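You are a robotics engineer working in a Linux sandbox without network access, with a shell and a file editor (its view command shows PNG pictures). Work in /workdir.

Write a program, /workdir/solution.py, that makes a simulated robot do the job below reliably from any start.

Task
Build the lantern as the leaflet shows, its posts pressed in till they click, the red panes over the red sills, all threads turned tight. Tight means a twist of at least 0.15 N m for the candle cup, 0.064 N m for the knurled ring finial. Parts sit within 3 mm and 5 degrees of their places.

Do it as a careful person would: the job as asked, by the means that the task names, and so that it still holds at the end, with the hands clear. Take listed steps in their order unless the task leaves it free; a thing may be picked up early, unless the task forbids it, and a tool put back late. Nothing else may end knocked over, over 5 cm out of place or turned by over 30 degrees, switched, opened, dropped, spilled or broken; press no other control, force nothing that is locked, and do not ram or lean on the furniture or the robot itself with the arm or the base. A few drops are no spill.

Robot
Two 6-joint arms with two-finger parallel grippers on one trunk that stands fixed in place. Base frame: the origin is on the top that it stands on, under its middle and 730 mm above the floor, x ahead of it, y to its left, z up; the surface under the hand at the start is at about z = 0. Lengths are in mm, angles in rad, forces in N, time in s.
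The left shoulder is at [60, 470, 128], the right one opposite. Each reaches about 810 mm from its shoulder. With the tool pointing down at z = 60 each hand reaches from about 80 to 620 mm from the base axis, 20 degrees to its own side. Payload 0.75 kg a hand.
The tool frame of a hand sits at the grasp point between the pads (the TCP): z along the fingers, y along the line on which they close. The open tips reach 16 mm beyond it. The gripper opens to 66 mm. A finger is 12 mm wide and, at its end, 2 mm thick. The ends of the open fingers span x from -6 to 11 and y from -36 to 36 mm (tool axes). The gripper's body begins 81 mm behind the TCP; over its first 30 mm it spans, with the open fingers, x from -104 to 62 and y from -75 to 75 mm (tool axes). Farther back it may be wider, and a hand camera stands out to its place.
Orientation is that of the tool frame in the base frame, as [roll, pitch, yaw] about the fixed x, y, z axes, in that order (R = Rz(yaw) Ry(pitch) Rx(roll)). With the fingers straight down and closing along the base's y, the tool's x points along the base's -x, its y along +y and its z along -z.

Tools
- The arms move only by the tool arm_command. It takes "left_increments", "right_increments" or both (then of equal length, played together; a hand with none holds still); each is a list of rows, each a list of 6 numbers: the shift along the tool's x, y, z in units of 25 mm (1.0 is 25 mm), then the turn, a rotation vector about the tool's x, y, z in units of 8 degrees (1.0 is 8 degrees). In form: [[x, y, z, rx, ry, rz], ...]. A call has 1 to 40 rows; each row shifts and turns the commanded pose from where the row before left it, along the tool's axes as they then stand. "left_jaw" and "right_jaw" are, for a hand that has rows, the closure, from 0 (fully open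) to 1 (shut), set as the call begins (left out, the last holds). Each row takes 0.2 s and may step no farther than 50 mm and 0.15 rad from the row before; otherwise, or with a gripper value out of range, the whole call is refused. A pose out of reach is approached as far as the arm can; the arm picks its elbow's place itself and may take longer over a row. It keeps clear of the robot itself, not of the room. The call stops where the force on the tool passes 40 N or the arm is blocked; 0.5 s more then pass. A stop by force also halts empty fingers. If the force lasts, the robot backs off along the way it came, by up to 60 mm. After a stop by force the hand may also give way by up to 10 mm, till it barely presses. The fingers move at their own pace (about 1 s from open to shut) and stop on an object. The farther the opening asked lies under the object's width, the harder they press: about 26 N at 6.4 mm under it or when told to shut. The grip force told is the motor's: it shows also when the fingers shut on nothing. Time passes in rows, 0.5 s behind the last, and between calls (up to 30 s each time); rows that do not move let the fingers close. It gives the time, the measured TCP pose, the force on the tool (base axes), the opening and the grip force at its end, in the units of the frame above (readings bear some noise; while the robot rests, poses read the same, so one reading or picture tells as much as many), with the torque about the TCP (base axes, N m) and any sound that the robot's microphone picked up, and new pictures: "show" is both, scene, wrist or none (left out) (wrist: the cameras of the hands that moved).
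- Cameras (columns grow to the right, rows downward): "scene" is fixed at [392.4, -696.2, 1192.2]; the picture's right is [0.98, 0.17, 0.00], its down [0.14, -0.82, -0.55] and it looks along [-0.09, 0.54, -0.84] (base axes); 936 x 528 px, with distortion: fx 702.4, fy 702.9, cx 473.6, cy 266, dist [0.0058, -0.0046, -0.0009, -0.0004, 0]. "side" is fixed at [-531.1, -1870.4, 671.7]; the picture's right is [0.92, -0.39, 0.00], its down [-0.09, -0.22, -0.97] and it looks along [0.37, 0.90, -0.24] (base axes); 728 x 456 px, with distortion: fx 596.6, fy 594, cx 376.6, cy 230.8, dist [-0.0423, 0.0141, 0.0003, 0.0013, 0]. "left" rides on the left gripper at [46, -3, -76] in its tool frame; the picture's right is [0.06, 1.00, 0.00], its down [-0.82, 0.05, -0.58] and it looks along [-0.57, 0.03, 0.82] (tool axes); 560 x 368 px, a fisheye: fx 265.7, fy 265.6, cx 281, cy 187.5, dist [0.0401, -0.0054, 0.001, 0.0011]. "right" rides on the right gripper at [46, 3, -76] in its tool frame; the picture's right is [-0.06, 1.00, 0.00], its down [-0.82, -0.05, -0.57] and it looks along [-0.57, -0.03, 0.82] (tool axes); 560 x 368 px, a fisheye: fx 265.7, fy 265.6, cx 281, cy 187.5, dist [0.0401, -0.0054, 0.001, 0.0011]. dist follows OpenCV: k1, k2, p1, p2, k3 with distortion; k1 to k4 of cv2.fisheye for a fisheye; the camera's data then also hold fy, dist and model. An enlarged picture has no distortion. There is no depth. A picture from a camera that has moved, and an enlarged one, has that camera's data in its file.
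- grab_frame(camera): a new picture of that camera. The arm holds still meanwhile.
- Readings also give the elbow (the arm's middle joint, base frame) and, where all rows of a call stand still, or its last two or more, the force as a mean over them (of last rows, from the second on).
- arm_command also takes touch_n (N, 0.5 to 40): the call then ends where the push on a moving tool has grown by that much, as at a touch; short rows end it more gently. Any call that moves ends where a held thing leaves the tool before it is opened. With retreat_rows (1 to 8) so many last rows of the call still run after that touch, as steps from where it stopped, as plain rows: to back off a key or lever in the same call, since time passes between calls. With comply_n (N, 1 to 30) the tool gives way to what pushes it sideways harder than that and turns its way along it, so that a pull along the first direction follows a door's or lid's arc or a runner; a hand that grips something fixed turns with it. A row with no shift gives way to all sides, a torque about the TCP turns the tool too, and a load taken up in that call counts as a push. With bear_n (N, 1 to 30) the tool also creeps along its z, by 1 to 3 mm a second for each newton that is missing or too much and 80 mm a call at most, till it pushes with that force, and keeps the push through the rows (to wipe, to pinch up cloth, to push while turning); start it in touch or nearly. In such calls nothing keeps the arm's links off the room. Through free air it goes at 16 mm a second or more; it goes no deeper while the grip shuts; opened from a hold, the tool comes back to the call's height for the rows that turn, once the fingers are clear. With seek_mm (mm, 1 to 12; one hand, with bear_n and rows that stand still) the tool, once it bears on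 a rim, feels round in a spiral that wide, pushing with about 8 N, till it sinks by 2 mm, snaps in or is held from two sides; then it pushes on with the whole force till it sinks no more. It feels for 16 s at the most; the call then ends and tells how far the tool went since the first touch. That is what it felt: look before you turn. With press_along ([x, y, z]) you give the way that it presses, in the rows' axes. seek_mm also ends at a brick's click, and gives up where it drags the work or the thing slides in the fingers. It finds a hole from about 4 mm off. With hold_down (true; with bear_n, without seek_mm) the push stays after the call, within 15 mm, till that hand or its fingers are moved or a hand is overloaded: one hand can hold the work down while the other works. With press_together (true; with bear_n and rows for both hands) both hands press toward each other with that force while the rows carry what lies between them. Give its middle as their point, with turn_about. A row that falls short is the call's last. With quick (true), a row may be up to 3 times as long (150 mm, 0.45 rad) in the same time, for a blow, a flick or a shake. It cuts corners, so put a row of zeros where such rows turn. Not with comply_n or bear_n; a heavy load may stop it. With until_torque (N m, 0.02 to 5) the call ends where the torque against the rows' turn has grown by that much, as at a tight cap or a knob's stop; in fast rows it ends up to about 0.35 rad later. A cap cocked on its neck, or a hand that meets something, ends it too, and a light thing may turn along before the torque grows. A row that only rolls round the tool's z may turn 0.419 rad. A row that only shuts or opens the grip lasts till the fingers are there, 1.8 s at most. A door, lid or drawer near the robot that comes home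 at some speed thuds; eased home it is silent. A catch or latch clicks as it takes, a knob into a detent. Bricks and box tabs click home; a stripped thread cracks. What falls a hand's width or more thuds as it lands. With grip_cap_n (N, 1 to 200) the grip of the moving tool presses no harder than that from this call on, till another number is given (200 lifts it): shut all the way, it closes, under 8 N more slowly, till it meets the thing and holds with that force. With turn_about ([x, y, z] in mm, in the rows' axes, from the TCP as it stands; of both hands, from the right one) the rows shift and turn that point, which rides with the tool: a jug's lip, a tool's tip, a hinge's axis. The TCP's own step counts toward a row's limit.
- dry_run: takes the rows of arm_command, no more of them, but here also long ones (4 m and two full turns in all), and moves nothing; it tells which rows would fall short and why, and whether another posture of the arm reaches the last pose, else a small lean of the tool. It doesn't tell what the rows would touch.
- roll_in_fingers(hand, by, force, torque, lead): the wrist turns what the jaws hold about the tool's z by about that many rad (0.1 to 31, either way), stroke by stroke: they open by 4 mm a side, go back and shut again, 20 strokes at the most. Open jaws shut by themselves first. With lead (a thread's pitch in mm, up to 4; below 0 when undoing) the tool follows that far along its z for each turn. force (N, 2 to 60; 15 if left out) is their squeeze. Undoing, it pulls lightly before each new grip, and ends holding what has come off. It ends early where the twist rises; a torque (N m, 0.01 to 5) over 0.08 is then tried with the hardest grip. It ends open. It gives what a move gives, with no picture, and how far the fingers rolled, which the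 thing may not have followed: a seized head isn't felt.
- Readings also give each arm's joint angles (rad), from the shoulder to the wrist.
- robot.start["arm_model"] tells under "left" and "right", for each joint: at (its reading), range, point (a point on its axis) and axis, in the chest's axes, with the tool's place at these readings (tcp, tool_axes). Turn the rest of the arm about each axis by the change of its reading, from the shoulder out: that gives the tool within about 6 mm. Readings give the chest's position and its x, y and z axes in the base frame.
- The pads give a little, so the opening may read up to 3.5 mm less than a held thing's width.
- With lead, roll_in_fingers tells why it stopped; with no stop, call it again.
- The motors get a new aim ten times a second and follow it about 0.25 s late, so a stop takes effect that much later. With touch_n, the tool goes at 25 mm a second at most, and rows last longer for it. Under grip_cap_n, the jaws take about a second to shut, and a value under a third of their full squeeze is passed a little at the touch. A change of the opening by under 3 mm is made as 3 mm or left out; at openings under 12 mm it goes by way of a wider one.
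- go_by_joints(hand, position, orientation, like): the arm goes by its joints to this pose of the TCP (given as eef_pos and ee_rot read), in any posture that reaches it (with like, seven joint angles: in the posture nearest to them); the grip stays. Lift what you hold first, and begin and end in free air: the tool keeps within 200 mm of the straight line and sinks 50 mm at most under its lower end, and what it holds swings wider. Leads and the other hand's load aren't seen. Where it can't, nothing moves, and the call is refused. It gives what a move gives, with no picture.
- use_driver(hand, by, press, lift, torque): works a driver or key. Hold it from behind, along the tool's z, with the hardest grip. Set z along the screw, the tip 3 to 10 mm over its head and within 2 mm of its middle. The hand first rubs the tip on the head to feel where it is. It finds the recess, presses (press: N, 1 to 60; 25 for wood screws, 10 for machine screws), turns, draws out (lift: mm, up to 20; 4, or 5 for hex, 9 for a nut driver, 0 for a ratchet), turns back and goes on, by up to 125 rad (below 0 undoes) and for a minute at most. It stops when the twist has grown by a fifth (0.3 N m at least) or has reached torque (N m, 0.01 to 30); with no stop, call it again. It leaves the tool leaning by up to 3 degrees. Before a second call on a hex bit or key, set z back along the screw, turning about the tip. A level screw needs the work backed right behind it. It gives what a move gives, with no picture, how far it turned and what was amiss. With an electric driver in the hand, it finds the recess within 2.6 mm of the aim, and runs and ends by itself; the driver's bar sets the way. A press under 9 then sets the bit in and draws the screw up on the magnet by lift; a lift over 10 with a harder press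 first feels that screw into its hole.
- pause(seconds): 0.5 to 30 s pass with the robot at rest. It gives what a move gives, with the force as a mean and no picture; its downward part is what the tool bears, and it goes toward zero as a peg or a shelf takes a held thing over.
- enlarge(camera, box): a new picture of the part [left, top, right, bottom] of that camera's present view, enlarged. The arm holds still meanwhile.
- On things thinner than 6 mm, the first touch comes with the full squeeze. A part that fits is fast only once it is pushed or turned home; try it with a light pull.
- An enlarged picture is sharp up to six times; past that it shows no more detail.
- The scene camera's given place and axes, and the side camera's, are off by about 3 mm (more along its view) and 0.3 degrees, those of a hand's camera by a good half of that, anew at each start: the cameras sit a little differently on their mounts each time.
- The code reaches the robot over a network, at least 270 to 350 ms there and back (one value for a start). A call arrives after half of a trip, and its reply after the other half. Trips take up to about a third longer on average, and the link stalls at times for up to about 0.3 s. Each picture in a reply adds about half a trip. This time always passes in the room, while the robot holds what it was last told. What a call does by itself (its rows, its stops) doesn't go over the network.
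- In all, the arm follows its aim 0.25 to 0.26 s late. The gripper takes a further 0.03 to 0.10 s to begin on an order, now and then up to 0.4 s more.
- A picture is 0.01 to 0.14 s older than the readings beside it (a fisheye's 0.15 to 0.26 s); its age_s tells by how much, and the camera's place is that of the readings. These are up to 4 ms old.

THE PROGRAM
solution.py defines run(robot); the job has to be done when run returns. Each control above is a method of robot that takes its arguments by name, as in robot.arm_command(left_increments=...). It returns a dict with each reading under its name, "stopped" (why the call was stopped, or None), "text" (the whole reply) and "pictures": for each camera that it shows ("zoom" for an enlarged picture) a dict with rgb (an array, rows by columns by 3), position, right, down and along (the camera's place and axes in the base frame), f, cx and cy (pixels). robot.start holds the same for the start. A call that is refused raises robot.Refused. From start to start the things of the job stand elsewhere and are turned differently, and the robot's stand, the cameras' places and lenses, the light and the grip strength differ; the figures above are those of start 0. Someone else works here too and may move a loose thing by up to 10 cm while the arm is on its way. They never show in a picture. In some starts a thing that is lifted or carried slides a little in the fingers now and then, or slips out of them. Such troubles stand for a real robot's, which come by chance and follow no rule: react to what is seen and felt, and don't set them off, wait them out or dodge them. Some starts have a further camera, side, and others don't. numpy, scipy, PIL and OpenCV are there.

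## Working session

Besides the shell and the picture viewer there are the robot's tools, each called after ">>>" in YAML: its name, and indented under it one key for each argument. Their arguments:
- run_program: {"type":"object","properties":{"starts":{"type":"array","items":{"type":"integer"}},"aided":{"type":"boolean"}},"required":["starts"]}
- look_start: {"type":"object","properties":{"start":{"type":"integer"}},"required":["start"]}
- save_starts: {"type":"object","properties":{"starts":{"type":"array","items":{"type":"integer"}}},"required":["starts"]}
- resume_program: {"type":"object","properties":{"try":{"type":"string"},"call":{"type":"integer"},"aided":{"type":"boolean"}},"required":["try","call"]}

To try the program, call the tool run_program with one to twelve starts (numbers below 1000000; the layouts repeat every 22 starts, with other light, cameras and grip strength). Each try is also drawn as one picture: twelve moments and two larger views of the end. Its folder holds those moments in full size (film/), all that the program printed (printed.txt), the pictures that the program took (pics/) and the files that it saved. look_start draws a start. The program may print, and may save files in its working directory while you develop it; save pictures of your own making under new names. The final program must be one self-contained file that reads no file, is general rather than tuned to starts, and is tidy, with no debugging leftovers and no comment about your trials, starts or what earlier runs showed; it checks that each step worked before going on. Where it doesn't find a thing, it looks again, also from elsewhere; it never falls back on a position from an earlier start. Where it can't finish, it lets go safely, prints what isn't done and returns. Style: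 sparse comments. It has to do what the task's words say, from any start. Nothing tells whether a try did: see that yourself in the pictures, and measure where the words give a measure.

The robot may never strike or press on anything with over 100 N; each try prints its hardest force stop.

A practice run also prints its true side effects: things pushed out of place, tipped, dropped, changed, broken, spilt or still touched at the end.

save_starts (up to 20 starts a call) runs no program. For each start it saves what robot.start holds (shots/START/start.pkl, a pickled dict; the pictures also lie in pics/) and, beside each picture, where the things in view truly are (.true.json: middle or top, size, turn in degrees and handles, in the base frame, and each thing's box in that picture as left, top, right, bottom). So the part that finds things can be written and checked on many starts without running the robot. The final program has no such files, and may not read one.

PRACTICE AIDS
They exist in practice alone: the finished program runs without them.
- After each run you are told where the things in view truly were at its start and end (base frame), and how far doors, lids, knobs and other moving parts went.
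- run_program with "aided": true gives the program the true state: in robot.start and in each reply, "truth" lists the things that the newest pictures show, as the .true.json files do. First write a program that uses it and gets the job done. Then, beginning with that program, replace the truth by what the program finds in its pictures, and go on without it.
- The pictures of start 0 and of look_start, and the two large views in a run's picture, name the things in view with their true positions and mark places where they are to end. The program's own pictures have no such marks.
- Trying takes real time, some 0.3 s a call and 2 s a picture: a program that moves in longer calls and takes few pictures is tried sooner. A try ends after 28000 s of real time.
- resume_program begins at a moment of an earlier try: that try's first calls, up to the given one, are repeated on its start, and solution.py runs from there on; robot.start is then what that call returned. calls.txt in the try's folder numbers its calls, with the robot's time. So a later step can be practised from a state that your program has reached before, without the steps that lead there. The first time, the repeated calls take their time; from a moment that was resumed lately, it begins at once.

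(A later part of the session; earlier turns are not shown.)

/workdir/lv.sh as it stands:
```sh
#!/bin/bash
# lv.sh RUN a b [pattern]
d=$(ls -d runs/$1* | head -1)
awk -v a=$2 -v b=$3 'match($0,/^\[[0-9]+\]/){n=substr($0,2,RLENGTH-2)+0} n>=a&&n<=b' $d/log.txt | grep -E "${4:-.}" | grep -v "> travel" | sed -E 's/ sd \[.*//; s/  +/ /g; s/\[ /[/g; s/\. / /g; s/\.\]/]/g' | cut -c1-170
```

>>> run_program:
  starts: [94,95,96,98,99,103,105,107,108,111,113,114]

```text
start 94: the program ran to its end; ended at 2269 s after 932 calls; force stops 0; side effects: none; picture: runs/027_start94/film.png
truly, at the start (base frame, mm): red glass pane middle [272.0, -171.0, 60.0], turned -88.0 degrees; brass flower panel middle [275.0, -261.0, 60.0], turned -88.0 degrees; red glass pane middle [347.0, -169.0, 60.0], turned -88.0 degrees; brass flower panel middle [350.0, -259.0, 60.0], turned -88.0 degrees; red glass pane middle [422.0, -166.0, 60.0], turned -88.0 degrees; brass flower panel middle [425.0, -256.0, 60.0], turned -88.0 degrees; pillar candle middle [152.0, -320.0, 18.0], turned 90.0 degrees; crown ring middle [429.0, 212.0, 15.0], turned -88.0 degrees; lantern dome middle [318.0, 447.0, 55.0], turned 126.0 degrees; fluted post middle [237.0, 193.0, 73.0], turned -88.0 degrees; fluted post middle [235.0, 253.0, 73.0], turned -88.0 degrees; fluted post middle [233.0, 312.0, 73.0], turned -88.0 degrees; fluted post middle [302.0, 195.0, 73.0], turned -88.0 degrees; fluted post middle [300.0, 255.0, 73.0], turned -88.0 degrees; fluted post middle [298.0, 315.0, 73.0], turned -88.0 degrees; candle cup middle [143.0, 327.0, 15.0], turned -12.0 degrees
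truly, at the end (base frame, mm): red glass pane middle [385.0, 83.0, 85.0], turned -30.0 degrees; brass flower panel middle [327.0, -19.0, 85.0], turned -29.0 degrees; red glass pane middle [297.0, 31.0, 85.0], turned -89.0 degrees; brass flower panel middle [326.0, 83.0, 85.0], turned -149.0 degrees; red glass pane middle [385.0, -19.0, 85.0], turned -149.0 degrees; brass flower panel middle [415.0, 33.0, 85.0], turned -90.0 degrees; pillar candle middle [356.0, 31.0, 56.0], turned -86.0 degrees; crown ring middle [356.0, 32.0, 141.0], turned -90.0 degrees; lantern dome middle [356.0, 32.0, 185.0], turned 88.0 degrees; fluted post middle [357.0, -36.0, 82.0], turned 151.0 degrees; fluted post middle [355.0, 100.0, 82.0], turned 30.0 degrees; fluted post middle [297.0, 65.0, 82.0], turned 31.0 degrees; fluted post middle [415.0, -2.0, 82.0], turned -30.0 degrees; fluted post middle [415.0, 66.0, 82.0], turned -28.0 degrees; fluted post middle [298.0, -3.0, 82.0], turned -29.0 degrees; candle cup middle [356.0, 32.0, 34.0], turned -60.0 degrees
OK [] 17 416:left arm was stopped in row 7 (left hand): held thing left tool; commanded pose is now measured one

start 95: the program ran to its end; ended at 2184 s after 899 calls; force stops 0; side effects: none; picture: runs/027_start95/film.png
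truly, at the start (base frame, mm): red glass pane middle [273.0, -142.0, 60.0], turned -93.0 degrees; brass flower panel middle [268.0, -231.0, 60.0], turned -93.0 degrees; red glass pane middle [348.0, -146.0, 60.0], turned -93.0 degrees; brass flower panel middle [343.0, -236.0, 60.0], turned -93.0 degrees; red glass pane middle [423.0, -150.0, 60.0], turned -93.0 degrees; brass flower panel middle [418.0, -240.0, 60.0], turned -93.0 degrees; pillar candle middle [205.0, -374.0, 23.0], turned 59.0 degrees; crown ring middle [463.0, 227.0, 15.0], turned -93.0 degrees; lantern dome middle [507.0, 455.0, 57.0], turned 92.0 degrees; fluted post middle [270.0, 224.0, 73.0], turned -93.0 degrees; fluted post middle [273.0, 284.0, 73.0], turned -93.0 degrees; fluted post middle [276.0, 344.0, 73.0], turned -93.0 degrees; fluted post middle [335.0, 221.0, 73.0], turned -93.0 degrees; fluted post middle [338.0, 280.0, 73.0], turned -93.0 degrees; fluted post middle [341.0, 340.0, 73.0], turned -93.0 degrees; candle cup middle [220.0, 460.0, 18.0], turned 18.0 degrees
truly, at the end (base frame, mm): red glass pane middle [408.0, 101.0, 85.0], turned -34.0 degrees; brass flower panel middle [341.0, 4.0, 85.0], turned -34.0 degrees; red glass pane middle [400.0, 0.0, 85.0], turned -155.0 degrees; brass flower panel middle [433.0, 47.0, 85.0], turned -94.0 degrees; red glass pane middle [315.0, 57.0, 85.0], turned -94.0 degrees; brass flower panel middle [348.0, 105.0, 85.0], turned -154.0 degrees; pillar candle middle [375.0, 52.0, 56.0], turned -166.0 degrees; crown ring middle [374.0, 52.0, 141.0], turned -35.0 degrees; lantern dome middle [374.0, 52.0, 185.0], turned 23.0 degrees; fluted post middle [380.0, 120.0, 82.0], turned -154.0 degrees; fluted post middle [318.0,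 91.0, 82.0], turned -35.0 degrees; fluted post middle [430.0, 14.0, 82.0], turned -95.0 degrees; fluted post middle [313.0, 23.0, 82.0], turned -155.0 degrees; fluted post middle [436.0, 82.0, 82.0], turned -157.0 degrees; fluted post middle [369.0, -16.0, 82.0], turned -93.0 degrees; candle cup middle [374.0, 52.0, 34.0], turned -148.0 degrees
OK [] 17 188:right arm was stopped in row 7 (right hand): held thing left tool; commanded pose is now measured one

start 96: the program ran to its end; ended at 2150 s after 920 calls; force stops 0; side effects: none; picture: runs/027_start96/film.png
truly, at the start (base frame, mm): red glass pane middle [303.0, -132.0, 60.0], turned -85.0 degrees; brass flower panel middle [311.0, -222.0, 60.0], turned -85.0 degrees; red glass pane middle [378.0, -126.0, 60.0], turned -85.0 degrees; brass flower panel middle [386.0, -216.0, 60.0], turned -85.0 degrees; red glass pane middle [453.0, -119.0, 60.0], turned -85.0 degrees; brass flower panel middle [460.0, -209.0, 60.0], turned -85.0 degrees; pillar candle middle [190.0, -285.0, 18.0], turned -81.0 degrees; crown ring middle [439.0, 259.0, 15.0], turned -85.0 degrees; lantern dome middle [526.0, 458.0, 53.0], turned 21.0 degrees; fluted post middle [248.0, 229.0, 73.0], turned -85.0 degrees; fluted post middle [243.0, 289.0, 73.0], turned -85.0 degrees; fluted post middle [238.0, 349.0, 73.0], turned -85.0 degrees; fluted post middle [313.0, 235.0, 73.0], turned -85.0 degrees; fluted post middle [308.0, 295.0, 73.0], turned -85.0 degrees; fluted post middle [303.0, 354.0, 73.0], turned -85.0 degrees; candle cup middle [209.0, 506.0, 15.0], turned 30.0 degrees
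truly, at the end (base frame, mm): red glass pane middle [403.0, 126.0, 85.0], turned -27.0 degrees; brass flower panel middle [350.0, 20.0, 85.0], turned -27.0 degrees; red glass pane middle [409.0, 23.0, 85.0], turned -147.0 degrees; brass flower panel middle [345.0, 123.0, 85.0], turned -147.0 degrees; red glass pane middle [318.0, 70.0, 85.0], turned -87.0 degrees; brass flower panel middle [435.0, 76.0, 85.0], turned -87.0 degrees; crown ring middle [377.0, 73.0, 141.0], turned -87.0 degrees; lantern dome middle [377.0, 73.0, 185.0], turned -29.0 degrees; fluted post middle [320.0, 36.0, 82.0], turned -26.0 degrees; fluted post middle [316.0, 104.0, 82.0], turned 33.0 degrees; fluted post middle [373.0, 141.0, 82.0], turned -27.0 degrees; fluted post middle [380.0, 5.0, 82.0], turned -146.0 degrees; fluted post middle [434.0, 110.0, 82.0], turned -27.0 degrees; fluted post middle [437.0, 42.0, 82.0], turned -87.0 degrees; candle cup middle [377.0, 73.0, 34.0], turned -55.0 degrees; knurled ring finial middle [377.0, 73.0, 245.0], turned 28.0 degrees
OK [] 17 70:left arm was stopped in row 10 (left hand): held thing left tool; commanded pose is now measured one; 728:right arm was stopped in row 6 (right hand): held thing left tool; commanded pose is now measured one

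start 98: the program ran to its end; ended at 2205 s after 940 calls; force stops 0; side effects: none; picture: runs/027_start98/film.png
truly, at the start (base frame, mm): red glass pane middle [278.0, -115.0, 60.0], turned -89.0 degrees; brass flower panel middle [281.0, -205.0, 60.0], turned -89.0 degrees; red glass pane middle [353.0, -113.0, 60.0], turned -89.0 degrees; brass flower panel middle [356.0, -203.0, 60.0], turned -89.0 degrees; red glass pane middle [428.0, -111.0, 60.0], turned -89.0 degrees; brass flower panel middle [431.0, -201.0, 60.0], turned -89.0 degrees; pillar candle middle [266.0, -320.0, 33.0], turned 81.0 degrees; crown ring middle [439.0, 267.0, 15.0], turned -89.0 degrees; lantern dome middle [461.0, 520.0, 54.0], turned 7.0 degrees; fluted post middle [246.0, 250.0, 73.0], turned -89.0 degrees; fluted post middle [245.0, 310.0, 73.0], turned -89.0 degrees; fluted post middle [244.0, 370.0, 73.0], turned -89.0 degrees; fluted post middle [311.0, 251.0, 73.0], turned -89.0 degrees; fluted post middle [310.0, 311.0, 73.0], turned -89.0 degrees; fluted post middle [309.0, 371.0, 73.0], turned -89.0 degrees; candle cup middle [228.0, 446.0, 25.0], turned -9.0 degrees
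truly, at the end (base frame, mm): red glass pane middle [389.0, 143.0, 85.0], turned -28.0 degrees; brass flower panel middle [335.0, 38.0, 85.0], turned -28.0 degrees; red glass pane middle [303.0, 88.0, 85.0], turned -88.0 degrees; brass flower panel middle [330.0, 140.0, 85.0], turned -148.0 degrees; red glass pane middle [393.0, 41.0, 85.0], turned -148.0 degrees; brass flower panel middle [421.0, 92.0, 85.0], turned -88.0 degrees; pillar candle middle [361.0, 89.0, 56.0], turned 144.0 degrees; crown ring middle [361.0, 90.0, 141.0], turned -88.0 degrees; lantern dome middle [361.0, 90.0, 185.0], turned -91.0 degrees; fluted post middle [302.0, 122.0, 82.0], turned -27.0 degrees; fluted post middle [359.0, 158.0, 82.0], turned -28.0 degrees; fluted post middle [422.0, 58.0, 82.0], turned -88.0 degrees; fluted post middle [419.0, 126.0, 82.0], turned -89.0 degrees; fluted post middle [304.0, 54.0, 82.0], turned -89.0 degrees; fluted post middle [364.0, 22.0, 82.0], turned -88.0 degrees; candle cup middle [362.0, 90.0, 34.0], turned -37.0 degrees
OK [] 17

start 99: the program ran to its end; ended at 2203 s after 909 calls; force stops 0; side effects: none; picture: runs/027_start99/film.png
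truly, at the start (base frame, mm): red glass pane middle [228.0, -168.0, 60.0], turned -92.0 degrees; brass flower panel middle [226.0, -258.0, 60.0], turned -92.0 degrees; red glass pane middle [303.0, -170.0, 60.0], turned -92.0 degrees; brass flower panel middle [301.0, -260.0, 60.0], turned -92.0 degrees; red glass pane middle [378.0, -172.0, 60.0], turned -92.0 degrees; brass flower panel middle [376.0, -262.0, 60.0], turned -92.0 degrees; pillar candle middle [112.0, -217.0, 18.0], turned -91.0 degrees; crown ring middle [408.0, 205.0, 15.0], turned -92.0 degrees; lantern dome middle [465.0, 409.0, 56.0], turned -87.0 degrees; fluted post middle [215.0, 197.0, 73.0], turned -92.0 degrees; fluted post middle [216.0, 257.0, 73.0], turned -92.0 degrees; fluted post middle [218.0, 317.0, 73.0], turned -92.0 degrees; fluted post middle [280.0, 195.0, 73.0], turned -92.0 degrees; fluted post middle [281.0, 255.0, 73.0], turned -92.0 degrees; fluted post middle [283.0, 315.0, 73.0], turned -92.0 degrees; candle cup middle [154.0, 360.0, 15.0], turned 88.0 degrees
truly, at the end (base frame, mm): red glass pane middle [359.0, 78.0, 85.0], turned -35.0 degrees; brass flower panel middle [290.0, -19.0, 85.0], turned -36.0 degrees; red glass pane middle [348.0, -24.0, 85.0], turned -156.0 degrees; brass flower panel middle [383.0, 24.0, 85.0], turned -96.0 degrees; red glass pane middle [265.0, 35.0, 85.0], turned -95.0 degrees; brass flower panel middle [300.0, 83.0, 85.0], turned -155.0 degrees; pillar candle middle [325.0, 29.0, 56.0], turned -180.0 degrees; crown ring middle [324.0, 29.0, 141.0], turned 144.0 degrees; lantern dome middle [324.0, 29.0, 185.0], turned -159.0 degrees; fluted post middle [262.0, 1.0, 82.0], turned 145.0 degrees; fluted post middle [318.0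, -38.0, 82.0], turned 146.0 degrees; fluted post middle [379.0, -10.0, 82.0], turned -155.0 degrees; fluted post middle [386.0, 58.0, 82.0], turned -155.0 degrees; fluted post middle [269.0, 69.0, 82.0], turned -35.0 degrees; fluted post middle [331.0, 97.0, 82.0], turned -35.0 degrees; candle cup middle [324.0, 29.0, 34.0], turned 24.0 degrees
OK [] 17

start 103: the program ran to its end; ended at 2142 s after 863 calls; force stops 0; side effects: none; picture: runs/027_start103/film.png
truly, at the start (base frame, mm): red glass pane middle [297.0, -142.0, 60.0], turned -88.0 degrees; brass flower panel middle [301.0, -232.0, 60.0], turned -88.0 degrees; red glass pane middle [372.0, -139.0, 60.0], turned -88.0 degrees; brass flower panel middle [376.0, -229.0, 60.0], turned -88.0 degrees; red glass pane middle [447.0, -137.0, 60.0], turned -88.0 degrees; brass flower panel middle [451.0, -227.0, 60.0], turned -88.0 degrees; pillar candle middle [189.0, -333.0, 18.0], turned -86.0 degrees; crown ring middle [453.0, 242.0, 15.0], turned -88.0 degrees; lantern dome middle [489.0, 422.0, 57.0], turned -23.0 degrees; fluted post middle [260.0, 222.0, 73.0], turned -88.0 degrees; fluted post middle [258.0, 282.0, 73.0], turned -88.0 degrees; fluted post middle [256.0, 342.0, 73.0], turned -88.0 degrees; fluted post middle [325.0, 224.0, 73.0], turned -88.0 degrees; fluted post middle [323.0, 284.0, 73.0], turned -88.0 degrees; fluted post middle [321.0, 344.0, 73.0], turned -88.0 degrees; candle cup middle [139.0, 311.0, 15.0], turned 123.0 degrees
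truly, at the end (base frame, mm): red glass pane middle [404.0, 117.0, 85.0], turned -31.0 degrees; brass flower panel middle [344.0, 16.0, 85.0], turned -31.0 degrees; red glass pane middle [402.0, 15.0, 85.0], turned -151.0 degrees; brass flower panel middle [432.0, 65.0, 85.0], turned -91.0 degrees; brass flower panel middle [345.0, 117.0, 85.0], turned -151.0 degrees; pillar candle middle [375.0, 66.0, 56.0], turned 28.0 degrees; crown ring middle [374.0, 66.0, 141.0], turned -92.0 degrees; lantern dome middle [374.0, 66.0, 185.0], turned -94.0 degrees; fluted post middle [375.0, 134.0, 82.0], turned -32.0 degrees; fluted post middle [315.0, 101.0, 82.0], turned 150.0 degrees; fluted post middle [314.0, 33.0, 82.0], turned -31.0 degrees; fluted post middle [432.0, 31.0, 82.0], turned -90.0 degrees; fluted post middle [372.0, -2.0, 82.0], turned -91.0 degrees; fluted post middle [433.0, 99.0, 82.0], turned -90.0 degrees; candle cup middle [374.0, 66.0, 34.0], turned 75.0 degrees; knurled ring finial middle [374.0, 66.0, 245.0], turned 114.0 degrees
OK [] 17

start 105: the program ran to its end; ended at 2131 s after 855 calls; force stops 0; side effects: none; picture: runs/027_start105/film.png
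truly, at the start (base frame, mm): red glass pane middle [272.0, -150.0, 60.0], turned -91.0 degrees; brass flower panel middle [270.0, -240.0, 60.0], turned -91.0 degrees; red glass pane middle [347.0, -151.0, 60.0], turned -91.0 degrees; brass flower panel middle [345.0, -241.0, 60.0], turned -91.0 degrees; red glass pane middle [422.0, -152.0, 60.0], turned -91.0 degrees; brass flower panel middle [420.0, -242.0, 60.0], turned -91.0 degrees; pillar candle middle [142.0, -186.0, 18.0], turned 89.0 degrees; crown ring middle [447.0, 226.0, 15.0], turned -91.0 degrees; lantern dome middle [471.0, 421.0, 57.0], turned -158.0 degrees; fluted post middle [254.0, 216.0, 73.0], turned -91.0 degrees; fluted post middle [255.0, 276.0, 73.0], turned -91.0 degrees; fluted post middle [256.0, 336.0, 73.0], turned -91.0 degrees; fluted post middle [319.0, 215.0, 73.0], turned -91.0 degrees; fluted post middle [320.0, 275.0, 73.0], turned -91.0 degrees; fluted post middle [321.0, 335.0, 73.0], turned -91.0 degrees; candle cup middle [210.0, 429.0, 25.0], turned -56.0 degrees
truly, at the end (base frame, mm): red glass pane middle [405.0, 96.0, 85.0], turned -34.0 degrees; brass flower panel middle [338.0, 0.0, 85.0], turned -34.0 degrees; red glass pane middle [397.0, -5.0, 85.0], turned -155.0 degrees; brass flower panel middle [431.0, 43.0, 85.0], turned -95.0 degrees; brass flower panel middle [346.0, 101.0, 85.0], turned -155.0 degrees; pillar candle middle [372.0, 49.0, 56.0], turned -57.0 degrees; crown ring middle [372.0, 48.0, 141.0], turned -35.0 degrees; lantern dome middle [372.0, 48.0, 185.0], turned 142.0 degrees; fluted post middle [316.0, 87.0, 82.0], turned -33.0 degrees; fluted post middle [377.0, 116.0, 82.0], turned -34.0 degrees; fluted post middle [310.0, 19.0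, 82.0], turned -35.0 degrees; fluted post middle [428.0, 10.0, 82.0], turned -93.0 degrees; fluted post middle [367.0, -19.0, 82.0], turned -94.0 degrees; fluted post middle [433.0, 78.0, 82.0], turned -94.0 degrees; candle cup middle [372.0, 48.0, 34.0], turned -88.0 degrees; knurled ring finial middle [372.0, 48.0, 245.0], turned 114.0 degrees
OK [] 17

start 107: the program ran to its end; ended at 2084 s after 860 calls; force stops 0; side effects: none; picture: runs/027_start107/film.png
truly, at the start (base frame, mm): red glass pane middle [257.0, -136.0, 60.0], turned -94.0 degrees; brass flower panel middle [251.0, -226.0, 60.0], turned -94.0 degrees; red glass pane middle [332.0, -141.0, 60.0], turned -94.0 degrees; brass flower panel middle [326.0, -231.0, 60.0], turned -94.0 degrees; red glass pane middle [406.0, -146.0, 60.0], turned -94.0 degrees; brass flower panel middle [400.0, -236.0, 60.0], turned -94.0 degrees; pillar candle middle [202.0, -376.0, 23.0], turned 117.0 degrees; crown ring middle [451.0, 230.0, 15.0], turned -94.0 degrees; lantern dome middle [494.0, 431.0, 57.0], turned -104.0 degrees; fluted post middle [257.0, 230.0, 73.0], turned -94.0 degrees; fluted post middle [261.0, 290.0, 73.0], turned -94.0 degrees; fluted post middle [265.0, 350.0, 73.0], turned -94.0 degrees; fluted post middle [322.0, 226.0, 73.0], turned -94.0 degrees; fluted post middle [326.0, 285.0, 73.0], turned -94.0 degrees; fluted post middle [330.0, 345.0, 73.0], turned -94.0 degrees; candle cup middle [327.0, 465.0, 25.0], turned -124.0 degrees
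truly, at the end (base frame, mm): red glass pane middle [394.0, 107.0, 85.0], turned -35.0 degrees; brass flower panel middle [327.0, 10.0, 85.0], turned -35.0 degrees; red glass pane middle [386.0, 5.0, 85.0], turned -155.0 degrees; brass flower panel middle [419.0, 54.0, 85.0], turned -95.0 degrees; pillar candle middle [361.0, 58.0, 56.0], turned -81.0 degrees; crown ring middle [360.0, 59.0, 141.0], turned -96.0 degrees; lantern dome middle [360.0, 59.0, 185.0], turned -158.0 degrees; fluted post middle [304.0, 97.0, 82.0], turned -35.0 degrees; fluted post middle [366.0, 126.0, 82.0], turned -35.0 degrees; fluted post middle [416.0, 20.0, 82.0], turned -95.0 degrees; fluted post middle [422.0, 88.0, 82.0], turned -95.0 degrees; fluted post middle [299.0, 30.0, 82.0], turned -155.0 degrees; fluted post middle [354.0, -9.0, 82.0], turned -95.0 degrees; candle cup middle [360.0, 59.0, 34.0], turned -155.0 degrees; knurled ring finial middle [360.0, 59.0, 245.0], turned -33.0 degrees; flannel middle [365.0, -567.0, 20.0], its own corners [[237.0, -514.0, 1.0], [282.0, -576.0, 1.0], [419.0, -662.0, 1.0], [435.0, -456.0, 1.0]], 29% lying open
OK [] 17

start 108: the program ran to its end; ended at 2338 s after 939 calls; force stops 0; side effects: none; picture: runs/027_start108/film.png
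truly, at the start (base frame, mm): red glass pane middle [290.0, -152.0, 60.0], turned -88.0 degrees; brass flower panel middle [294.0, -242.0, 60.0], turned -88.0 degrees; red glass pane middle [365.0, -150.0, 60.0], turned -88.0 degrees; brass flower panel middle [368.0, -239.0, 60.0], turned -88.0 degrees; red glass pane middle [440.0, -147.0, 60.0], turned -88.0 degrees; brass flower panel middle [443.0, -237.0, 60.0], turned -88.0 degrees; pillar candle middle [239.0, -349.0, 33.0], turned -165.0 degrees; crown ring middle [445.0, 232.0, 15.0], turned -88.0 degrees; lantern dome middle [413.0, 481.0, 54.0], turned 7.0 degrees; fluted post middle [253.0, 211.0, 73.0], turned -88.0 degrees; fluted post middle [250.0, 271.0, 73.0], turned -88.0 degrees; fluted post middle [248.0, 331.0, 73.0], turned -88.0 degrees; fluted post middle [318.0, 214.0, 73.0], turned -88.0 degrees; fluted post middle [315.0, 274.0, 73.0], turned -88.0 degrees; fluted post middle [313.0, 334.0, 73.0], turned -88.0 degrees; candle cup middle [237.0, 387.0, 25.0], turned -160.0 degrees
truly, at the end (base frame, mm): red glass pane middle [410.0, 100.0, 85.0], turned -31.0 degrees; brass flower panel middle [350.0, -1.0, 85.0], turned -31.0 degrees; red glass pane middle [321.0, 49.0, 85.0], turned -91.0 degrees; brass flower panel middle [352.0, 101.0, 85.0], turned -151.0 degrees; red glass pane middle [409.0, -1.0, 85.0], turned -151.0 degrees; pillar candle middle [380.0, 50.0, 56.0], turned -177.0 degrees; crown ring middle [380.0, 49.0, 141.0], turned -31.0 degrees; lantern dome middle [380.0, 49.0, 185.0], turned -94.0 degrees; fluted post middle [321.0, 16.0, 82.0], turned -29.0 degrees; fluted post middle [381.0, 117.0, 82.0], turned 150.0 degrees; fluted post middle [321.0, 84.0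, 82.0], turned -31.0 degrees; fluted post middle [439.0, 15.0, 82.0], turned -151.0 degrees; fluted post middle [439.0, 83.0, 82.0], turned -31.0 degrees; fluted post middle [379.0, -19.0, 82.0], turned -29.0 degrees; candle cup middle [380.0, 49.0, 34.0], turned -96.0 degrees; knurled ring finial middle [380.0, 49.0, 245.0], turned 135.0 degrees
OK [] 17

start 111: the program ran to its end; ended at 2379 s after 995 calls; force stops 0; side effects: none; picture: runs/027_start111/film.png
truly, at the start (base frame, mm): red glass pane middle [289.0, -181.0, 60.0], turned -91.0 degrees; brass flower panel middle [288.0, -271.0, 60.0], turned -91.0 degrees; red glass pane middle [364.0, -182.0, 60.0], turned -91.0 degrees; brass flower panel middle [363.0, -272.0, 60.0], turned -91.0 degrees; red glass pane middle [439.0, -183.0, 60.0], turned -91.0 degrees; brass flower panel middle [438.0, -273.0, 60.0], turned -91.0 degrees; pillar candle middle [230.0, -428.0, 18.0], turned 177.0 degrees; crown ring middle [464.0, 194.0, 15.0], turned -91.0 degrees; lantern dome middle [510.0, 395.0, 57.0], turned -47.0 degrees; fluted post middle [271.0, 184.0, 73.0], turned -91.0 degrees; fluted post middle [272.0, 244.0, 73.0], turned -91.0 degrees; fluted post middle [273.0, 304.0, 73.0], turned -91.0 degrees; fluted post middle [336.0, 183.0, 73.0], turned -91.0 degrees; fluted post middle [337.0, 243.0, 73.0], turned -91.0 degrees; fluted post middle [337.0, 303.0, 73.0], turned -91.0 degrees; candle cup middle [256.0, 443.0, 15.0], turned -81.0 degrees
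truly, at the end (base frame, mm): red glass pane middle [424.0, 60.0, 85.0], turned -47.0 degrees; brass flower panel middle [438.0, 4.0, 85.0], turned -107.0 degrees; red glass pane middle [394.0, -37.0, 85.0], turned -167.0 degrees; brass flower panel middle [368.0, 78.0, 85.0], turned -168.0 degrees; red glass pane middle [325.0, 38.0, 85.0], turned -107.0 degrees; brass flower panel middle [337.0, -19.0, 85.0], turned -47.0 degrees; pillar candle middle [381.0, 20.0, 56.0], turned -64.0 degrees; crown ring middle [381.0, 20.0, 141.0], turned -47.0 degrees; lantern dome middle [381.0, 20.0, 185.0], turned -110.0 degrees; fluted post middle [314.0, 6.0, 82.0], turned 133.0 degrees; fluted post middle [401.0, 86.0, 82.0], turned -168.0 degrees; fluted post middle [335.0, 71.0, 82.0], turned 13.0 degrees; fluted post middle [427.0, -29.0, 82.0], turned -167.0 degrees; fluted post middle [447.0, 36.0, 82.0], turned -47.0 degrees; fluted post middle [361.0, -44.0, 82.0], turned -46.0 degrees; candle cup middle [381.0, 21.0, 34.0], turned -111.0 degrees
OK [] 17 59:no clear way for left arm; 163:candle cup is not where it was; 212:candle is not where it was

start 113: the program ran to its end; ended at 2449 s after 986 calls; force stops 0; side effects: none; picture: runs/027_start113/film.png
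truly, at the start (base frame, mm): red glass pane middle [260.0, -203.0, 60.0], turned -98.0 degrees; brass flower panel middle [247.0, -292.0, 60.0], turned -98.0 degrees; red glass pane middle [334.0, -214.0, 60.0], turned -98.0 degrees; brass flower panel middle [322.0, -303.0, 60.0], turned -98.0 degrees; red glass pane middle [408.0, -224.0, 60.0], turned -98.0 degrees; brass flower panel middle [396.0, -313.0, 60.0], turned -98.0 degrees; pillar candle middle [195.0, -441.0, 23.0], turned -121.0 degrees; crown ring middle [480.0, 147.0, 15.0], turned -98.0 degrees; lantern dome middle [547.0, 385.0, 55.0], turned -33.0 degrees; fluted post middle [287.0, 161.0, 73.0], turned -98.0 degrees; fluted post middle [296.0, 221.0, 73.0], turned -98.0 degrees; fluted post middle [304.0, 280.0, 73.0], turned -98.0 degrees; fluted post middle [352.0, 152.0, 73.0], turned -98.0 degrees; fluted post middle [360.0, 212.0, 73.0], turned -98.0 degrees; fluted post middle [368.0, 271.0, 73.0], turned -98.0 degrees; candle cup middle [211.0, 464.0, 15.0], turned 100.0 degrees
truly, at the end (base frame, mm): red glass pane middle [373.0, -74.0, 85.0], turned 175.0 degrees; brass flower panel middle [324.0, -40.0, 85.0], turned -65.0 degrees; red glass pane middle [330.0, 18.0, 85.0], turned -125.0 degrees; brass flower panel middle [427.0, -48.0, 85.0], turned -124.0 degrees; red glass pane middle [431.0, 9.0, 85.0], turned 115.0 degrees; brass flower panel middle [383.0, 43.0, 85.0], turned 176.0 degrees; pillar candle middle [379.0, -16.0, 56.0], turned -170.0 degrees; crown ring middle [378.0, -15.0, 141.0], turned -65.0 degrees; lantern dome middle [378.0, -15.0, 185.0], turned -128.0 degrees; fluted post middle [407.0, -77.0, 82.0], turned -123.0 degrees; fluted post middle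 [349.0, 46.0, 82.0], turned -5.0 degrees; fluted post middle [417.0, 41.0, 82.0], turned -5.0 degrees; fluted post middle [339.0, -71.0, 82.0], turned -124.0 degrees; fluted post middle [310.0, -10.0, 82.0], turned 175.0 degrees; fluted post middle [446.0, -21.0, 82.0], turned -66.0 degrees; candle cup middle [378.0, -15.0, 34.0], turned 141.0 degrees
OK [] 17 191:candle cup is not where it was

start 114: the program ran to its end; ended at 1988 s after 833 calls; force stops 0; side effects: none; picture: runs/027_start114/film.png
truly, at the start (base frame, mm): red glass pane middle [250.0, -147.0, 60.0], turned -96.0 degrees; brass flower panel middle [241.0, -236.0, 60.0], turned -96.0 degrees; red glass pane middle [324.0, -154.0, 60.0], turned -96.0 degrees; brass flower panel middle [315.0, -244.0, 60.0], turned -96.0 degrees; red glass pane middle [399.0, -162.0, 60.0], turned -96.0 degrees; brass flower panel middle [390.0, -251.0, 60.0], turned -96.0 degrees; pillar candle middle [111.0, -265.0, 18.0], turned 77.0 degrees; crown ring middle [456.0, 212.0, 15.0], turned -96.0 degrees; lantern dome middle [550.0, 384.0, 57.0], turned 179.0 degrees; fluted post middle [263.0, 219.0, 73.0], turned -96.0 degrees; fluted post middle [269.0, 278.0, 73.0], turned -96.0 degrees; fluted post middle [274.0, 338.0, 73.0], turned -96.0 degrees; fluted post middle [327.0, 212.0, 73.0], turned -96.0 degrees; fluted post middle [333.0, 272.0, 73.0], turned -96.0 degrees; fluted post middle [339.0, 332.0, 73.0], turned -96.0 degrees; candle cup middle [343.0, 455.0, 25.0], turned 95.0 degrees
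truly, at the end (base frame, mm): red glass pane middle [397.0, 92.0, 85.0], turned -37.0 degrees; brass flower panel middle [326.0, -3.0, 85.0], turned -37.0 degrees; red glass pane middle [385.0, -10.0, 85.0], turned -157.0 degrees; brass flower panel middle [420.0, 37.0, 85.0], turned -97.0 degrees; red glass pane middle [303.0, 51.0, 85.0], turned -97.0 degrees; brass flower panel middle [338.0, 98.0, 85.0], turned -156.0 degrees; pillar candle middle [361.0, 44.0, 56.0], turned -34.0 degrees; crown ring middle [361.0, 45.0, 141.0], turned -37.0 degrees; lantern dome middle [361.0, 45.0, 185.0], turned 141.0 degrees; fluted post middle [369.0, 112.0, 82.0], turned -155.0 degrees; fluted post middle [307.0, 85.0, 82.0], turned -36.0 degrees; fluted post middle [416.0, 4.0, 82.0], turned -96.0 degrees; fluted post middle [299.0, 17.0, 82.0], turned -157.0 degrees; fluted post middle [424.0, 71.0, 82.0], turned -157.0 degrees; fluted post middle [354.0, -23.0, 82.0], turned -96.0 degrees; candle cup middle [362.0, 44.0, 34.0], turned 54.0 degrees
OK [] 17
```

```bash
cd /workdir; ./lv.sh 027_start113 60 260 "trouble|=track|=stroke|=measure|=feel|=swing|!!|STEP|=grip" | head -170
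```

```text
[60] =grip right (0,) 22.8
[70] =grip right (40.7,) 40.7
[71] STEP 0 candle cup
[78] =grip left (0,) 42.1
[106] =grip left (60.1,) 60.1
[110] =measure 3.57
[112] =swing -0.00 w 62.7 [1 2 1]
[113] =swing 0.07 w 62.7 [0 2 1]
[114] =swing 0.01 w 62.7 [4 5 0]
[115] =swing 0.01 w 62.7 [4 5 -1]
[116] =swing 0.02 w 62.7 [2 3 -1]
[118] =swing -0.04 w 62.7 [3 4 -0]
[119] =measure 3.92
[120] =grip right (0, 20) 42.8
[122] =swing 0.06 w 42.7 [4 7 -0]
[123] =grip right (62.4,) 62.7
[123] =stroke False 4.8 lean 0 0.26
[125] =swing -0.03 w 62.7 [4 6 -0]
[126] =measure 3.20
[128] =grip right (0, 20) 43.0
[130] =swing 0.07 w 43.0 [5 8 0]
[131] =grip right (62.4,) 62.0
[131] =stroke False 4.8 lean 0 0.26
[133] =swing -0.02 w 62.0 [4 6 -1]
[134] =measure 2.50
[137] =grip right (0, 20) 42.8
[139] =swing 0.06 w 42.8 [2 4 -4]
[140] =grip right (62.4,) 62.9
[140] =stroke False 4.8 lean 0 0.26
[142] =swing -0.04 w 62.9 [3 5 -1]
[143] =measure 1.65
[147] =grip right (0, 20) 42.6
[149] =swing 0.07 w 42.6 [6 8 0]
[150] =grip right (62.4,) 62.4
[150] =stroke False 4.8 lean 0 0.26
[152] =swing -0.00 w 62.4 [2 4 -1]
[153] =measure 0.89
[155] =grip right (0, 20) 41.7
[156] =swing 0.06 w 41.7 [-1 -3 0]
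[157] =swing 0.05 w 41.7 [-3 -5 -2]
[158] =swing 0.01 w 41.7 [-3 -4 -0]
[159] =swing 0.05 w 41.7 [3 5 1]
[160] =swing 0.04 w 41.7 [4 7 -1]
[161] =swing 0.04 w 41.7 [-3 -4 -2]
[162] =swing 0.01 w 41.7 [-2 -2 -2]
[163] =swing 0.03 w 41.7 [-6 -5 -4]
[164] =swing 0.04 w 41.7 [-1 -1 1]
[165] =swing 0.03 w 41.7 [5 7 1]
[166] =swing 0.04 w 41.7 [-5 -7 0]
[167] =swing 0.07 w 41.7 [-3 -4 0]
[168] =swing 0.07 w 41.7 [3 3 -0]
[169] =swing 0.04 w 41.7 [4 3 -0]
[170] =swing 0.07 w 41.7 [5 5 1]
[171] =swing 0.05 w 41.7 [2 3 -1]
[172] =swing 0.04 w 41.7 [0 -1 -2]
[173] =swing 0.00 w 41.7 [2 2 -6]
[174] =swing -0.00 w 41.7 [1 -1 -8]
[175] =swing 0.03 w 41.7 [3 6 -0]
[176] =swing 0.05 w 41.7 [3 4 1]
[177] =swing 0.07 w 41.7 [-1 -1 -8]
[178] =swing 0.07 w 41.7 [2 3 -0]
[179] =swing 0.06 w 41.7 [-0 0 -3]
[180] =swing 0.06 w 41.7 [3 4 -2]
[181] =swing 0.05 w 41.7 [4 6 -1]
[182] =swing 0.06 w 41.7 [1 1 0]
[183] =swing 0.06 w 41.7 [4 6 0]
[184] =swing 0.04 w 41.7 [7 9 -0]
[185] =swing 0.02 w 41.7 [-1 0 -3]
[186] =swing 0.06 w 41.7 [8 9 -0]
[187] =swing 0.02 w 41.7 [-5 -7 -3]
[188] =grip right (62.4,) 62.7
[188] =stroke False 4.8 lean 0 0.26
[190] =swing -0.02 w 62.7 [5 6 -1]
[191] ! trouble in tighten the candle cup is not where it was
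[191] ! trouble in screw_down the candle cup is not where it was
[191] ! trouble in mount the candle cup is not where it was
[192] =grip left (66.0,) 65.9
[194] =grip right (66.0,) 65.7
[200] =track [0.4 -1 0 0 0 -25.5]
[205] =measure -0.33
[207] =swing -0.00 w 62.7 [1 1 1]
[208] =swing 0.04 w 62.7 [-1 -1 0]
[209] =swing 0.02 w 62.7 [3 2 -2]
[210] =swing -0.04 w 62.7 [0 0 -2]
[211] =swing -0.02 w 62.7 [2 1 -2]
[213] =swing -0.02 w 62.7 [3 5 -2]
[214] =measure 0.06
[215] =grip right (0, 20) 42.3
[216] =swing 0.05 w 42.3 [4 4 4]
[217] =swing 0.03 w 42.1 [2 2 4]
[218] =swing 0.08 w 42.1 [-5 -6 -1]
[219] =swing 0.06 w 42.1 [-5 -6 0]
[220] =swing 0.04 w 42.1 [-3 -6 1]
[221] =swing 0.03 w 42.1 [1 2 6]
[222] =swing 0.06 w 42.1 [-3 -4 1]
[223] =swing 0.05 w 42.1 [-5 -6 0]
[224] =swing 0.06 w 42.1 [-0 -1 0]
[225] =swing 0.20 w 41.7 [2 1 1]
[228] =feel 0.17
[229] =swing 0.26 w 41.7 [2 0 4]
[232] =feel 0.24
[233] =swing 0.29 w 41.7 [-3 -5 -0]
[236] =feel 0.26
[237] =grip right (62.4,) 62.7
[240] =feel -0.00
[240] =stroke True 1.7 lean 0 0.24
[242] =track [0.4 -1 0 0 0 -25.5]
[243] STEP 1 candle
[249] =grip right (0,) 34.3
```

```bash
cd /workdir && ./lv.sh 027_start111 30 230 "trouble|=track|=stroke|=measure|=feel|=swing|!!|STEP|=grip|FOUND|=take" | head -150
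```

```text
[47] =track [-0 -0 0 0 0 0]
[47] FOUND dome (array([508., 402., 60]), 1)
[47] FOUND crown ring (array([464., 201., 15]), 0)
[47] FOUND candle (array([260., 444., 39]), 1)
[47] FOUND candle cup (array([255., 449., 15]), 0)
[47] FOUND finial (array([236., -33., 23]), 104)
[47] STEP 0 candle cup
[56] =grip left (0,) 42.3
[58] =take candle cup left lean 10 w 42.3 hold [-0.2 0.2 -0.7 -0.4 -0.2 0 ]
[59] ! trouble in travel no clear way for the left arm
[59] ! trouble in bring no clear way for the left arm
[59] ! trouble in insert no clear way for the left arm
[59] ! trouble in mount no clear way for the left arm
[60] =grip left (0,) 42.3
[61] =track [0 -0 0 0 0 0]
[83] =grip left (60.3,) 60.5
[86] =measure 4.05
[88] =swing 0.02 w 63.3 [-2 3 0]
[89] =swing 0.02 w 63.3 [-4 6 -0]
[90] =swing 0.03 w 63.3 [4 -5 -1]
[91] =swing 0.04 w 63.3 [4 -7 -1]
[92] =swing 0.02 w 63.3 [4 -5 -1]
[94] =swing 0.01 w 63.3 [4 -5 -2]
[95] =measure 4.05
[98] =grip left (0, 20) 41.6
[100] =swing 0.06 w 41.6 [2 -2 -3]
[101] =grip left (62.4,) 62.6
[101] =stroke False 4.8 lean 0 0.27
[103] =swing -0.04 w 62.6 [6 -8 -1]
[104] =measure 3.33
[109] =grip left (0, 20) 42.0
[111] =swing 0.03 w 41.6 [3 -5 -6]
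[112] =grip left (62.4,) 62.6
[112] =stroke False 4.8 lean 0 0.27
[114] =swing -0.02 w 62.6 [4 -6 1]
[115] =measure 2.56
[118] =grip left (0, 20) 42.3
[120] =swing 0.05 w 41.6 [7 -8 2]
[121] =grip left (62.4,) 62.6
[121] =stroke False 4.8 lean 0 0.27
[123] =swing -0.05 w 62.6 [3 -3 -0]
[124] =measure 1.79
[126] =grip left (0, 20) 42.0
[128] =swing 0.04 w 41.6 [4 -4 -1]
[129] =grip left (62.4,) 62.6
[129] =stroke False 4.8 lean 0 0.27
[131] =swing -0.04 w 62.6 [3 -4 -1]
[132] =measure 1.11
[133] =grip left (0, 20) 42.3
[134] =swing 0.04 w 41.6 [-3 2 2]
[135] =swing 0.04 w 41.6 [1 -4 5]
[136] =swing 0.02 w 41.6 [-1 0 0]
[137] =swing 0.08 w 41.6 [-1 3 4]
[138] =swing 0.01 w 41.6 [0 -1 7]
[139] =swing 0.00 w 41.6 [-0 1 0]
[140] =swing 0.05 w 41.6 [-4 4 0]
[141] =swing 0.05 w 41.6 [-2 1 8]
[142] =swing 0.04 w 41.6 [0 -2 7]
[143] =swing 0.08 w 41.6 [-6 7 1]
[144] =swing 0.04 w 41.6 [-2 1 0]
[145] =swing 0.04 w 41.6 [2 -3 4]
[146] =swing 0.08 w 41.6 [3 -4 3]
[147] =swing 0.04 w 41.6 [-4 7 0]
[148] =swing 0.05 w 41.6 [3 -3 6]
[149] =swing 0.04 w 41.6 [-2 2 3]
[150] =swing 0.03 w 41.6 [-4 5 -0]
[151] =swing 0.04 w 41.6 [1 0 -3]
[152] =swing 0.03 w 41.6 [2 -1 2]
[153] =swing 0.04 w 41.6 [2 -2 2]
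[154] =swing 0.04 w 41.6 [-2 1 1]
[155] =swing 0.07 w 41.6 [0 -0 0]
[156] =swing 0.05 w 41.6 [-1 2 -4]
[157] =swing 0.08 w 41.6 [1 -2 0]
[158] =swing 0.06 w 41.6 [1 2 -1]
[159] =swing 0.07 w 41.6 [5 -9 0]
[160] =grip left (62.4,) 62.6
[160] =stroke False 4.8 lean 0 0.27
[162] =swing -0.02 w 62.6 [5 -8 -0]
[163] ! trouble in tighten the candle cup is not where it was
[163] ! trouble in screw_down the candle cup is not where it was
[163] ! trouble in mount the candle cup is not where it was
[164] =grip left (66.0,) 65.5
[168] =track [0.3 -1.5 0 0 0 -17.4]
[171] =measure 0.25
[173] =swing 0.01 w 62.6 [-4 7 -0]
[174] =swing 0.01 w 62.6 [-2 3 0]
[175] =swing -0.01 w 62.6 [2 -3 0]
[176] =swing -0.01 w 62.6 [1 -0 -2]
[177] =swing 0.01 w 62.6 [5 -6 0]
[179] =swing -0.06 w 62.6 [5 -8 -1]
[180] =measure 0.32
[182] =grip left (0, 20) 42.3
[183] =swing 0.06 w 42.3 [6 -5 -1]
[184] =swing 0.05 w 42.3 [0 1 0]
[185] =swing 0.04 w 41.6 [-1 1 1]
[186] =swing 0.06 w 41.6 [1 1 2]
[187] =swing 0.06 w 41.6 [-1 2 0]
[188] =swing 0.06 w 41.6 [-2 6 -0]
[189] =swing 0.06 w 41.6 [-5 7 0]
[190] =swing 0.06 w 41.6 [-2 3 1]
[191] =swing 0.05 w 41.6 [-2 3 1]
[192] =swing 0.04 w 41.6 [-5 4 0]
[193] =swing 0.06 w 41.6 [-1 1 0]
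[194] =swing 0.08 w 41.6 [-2 0 0]
[195] =swing 0.19 w 41.6 [-4 4 -0]
[196] =swing 0.24 w 41.6 [-5 6 -0]
[199] =feel 0.24
[200] =swing 0.32 w 41.6 [1 -1 -1]
[203] =feel 0.28
[204] =grip left (62.4,) 62.6
[207] =feel 0.02
[207] =stroke True 2.1 lean 0 0.24
[209] =track [0.3 -1.5 0 0 0 -17.4]
[210] STEP 1 candle
[212] ! trouble in approach the candle is not where it was
[212] ! trouble in take the candle is not where it was
[212] ! trouble in mount the candle is not where it was
[213] =grip left (66.0,) 65.5
[217] =track [0.3 -1.5 0 0 0 -17.4]
```

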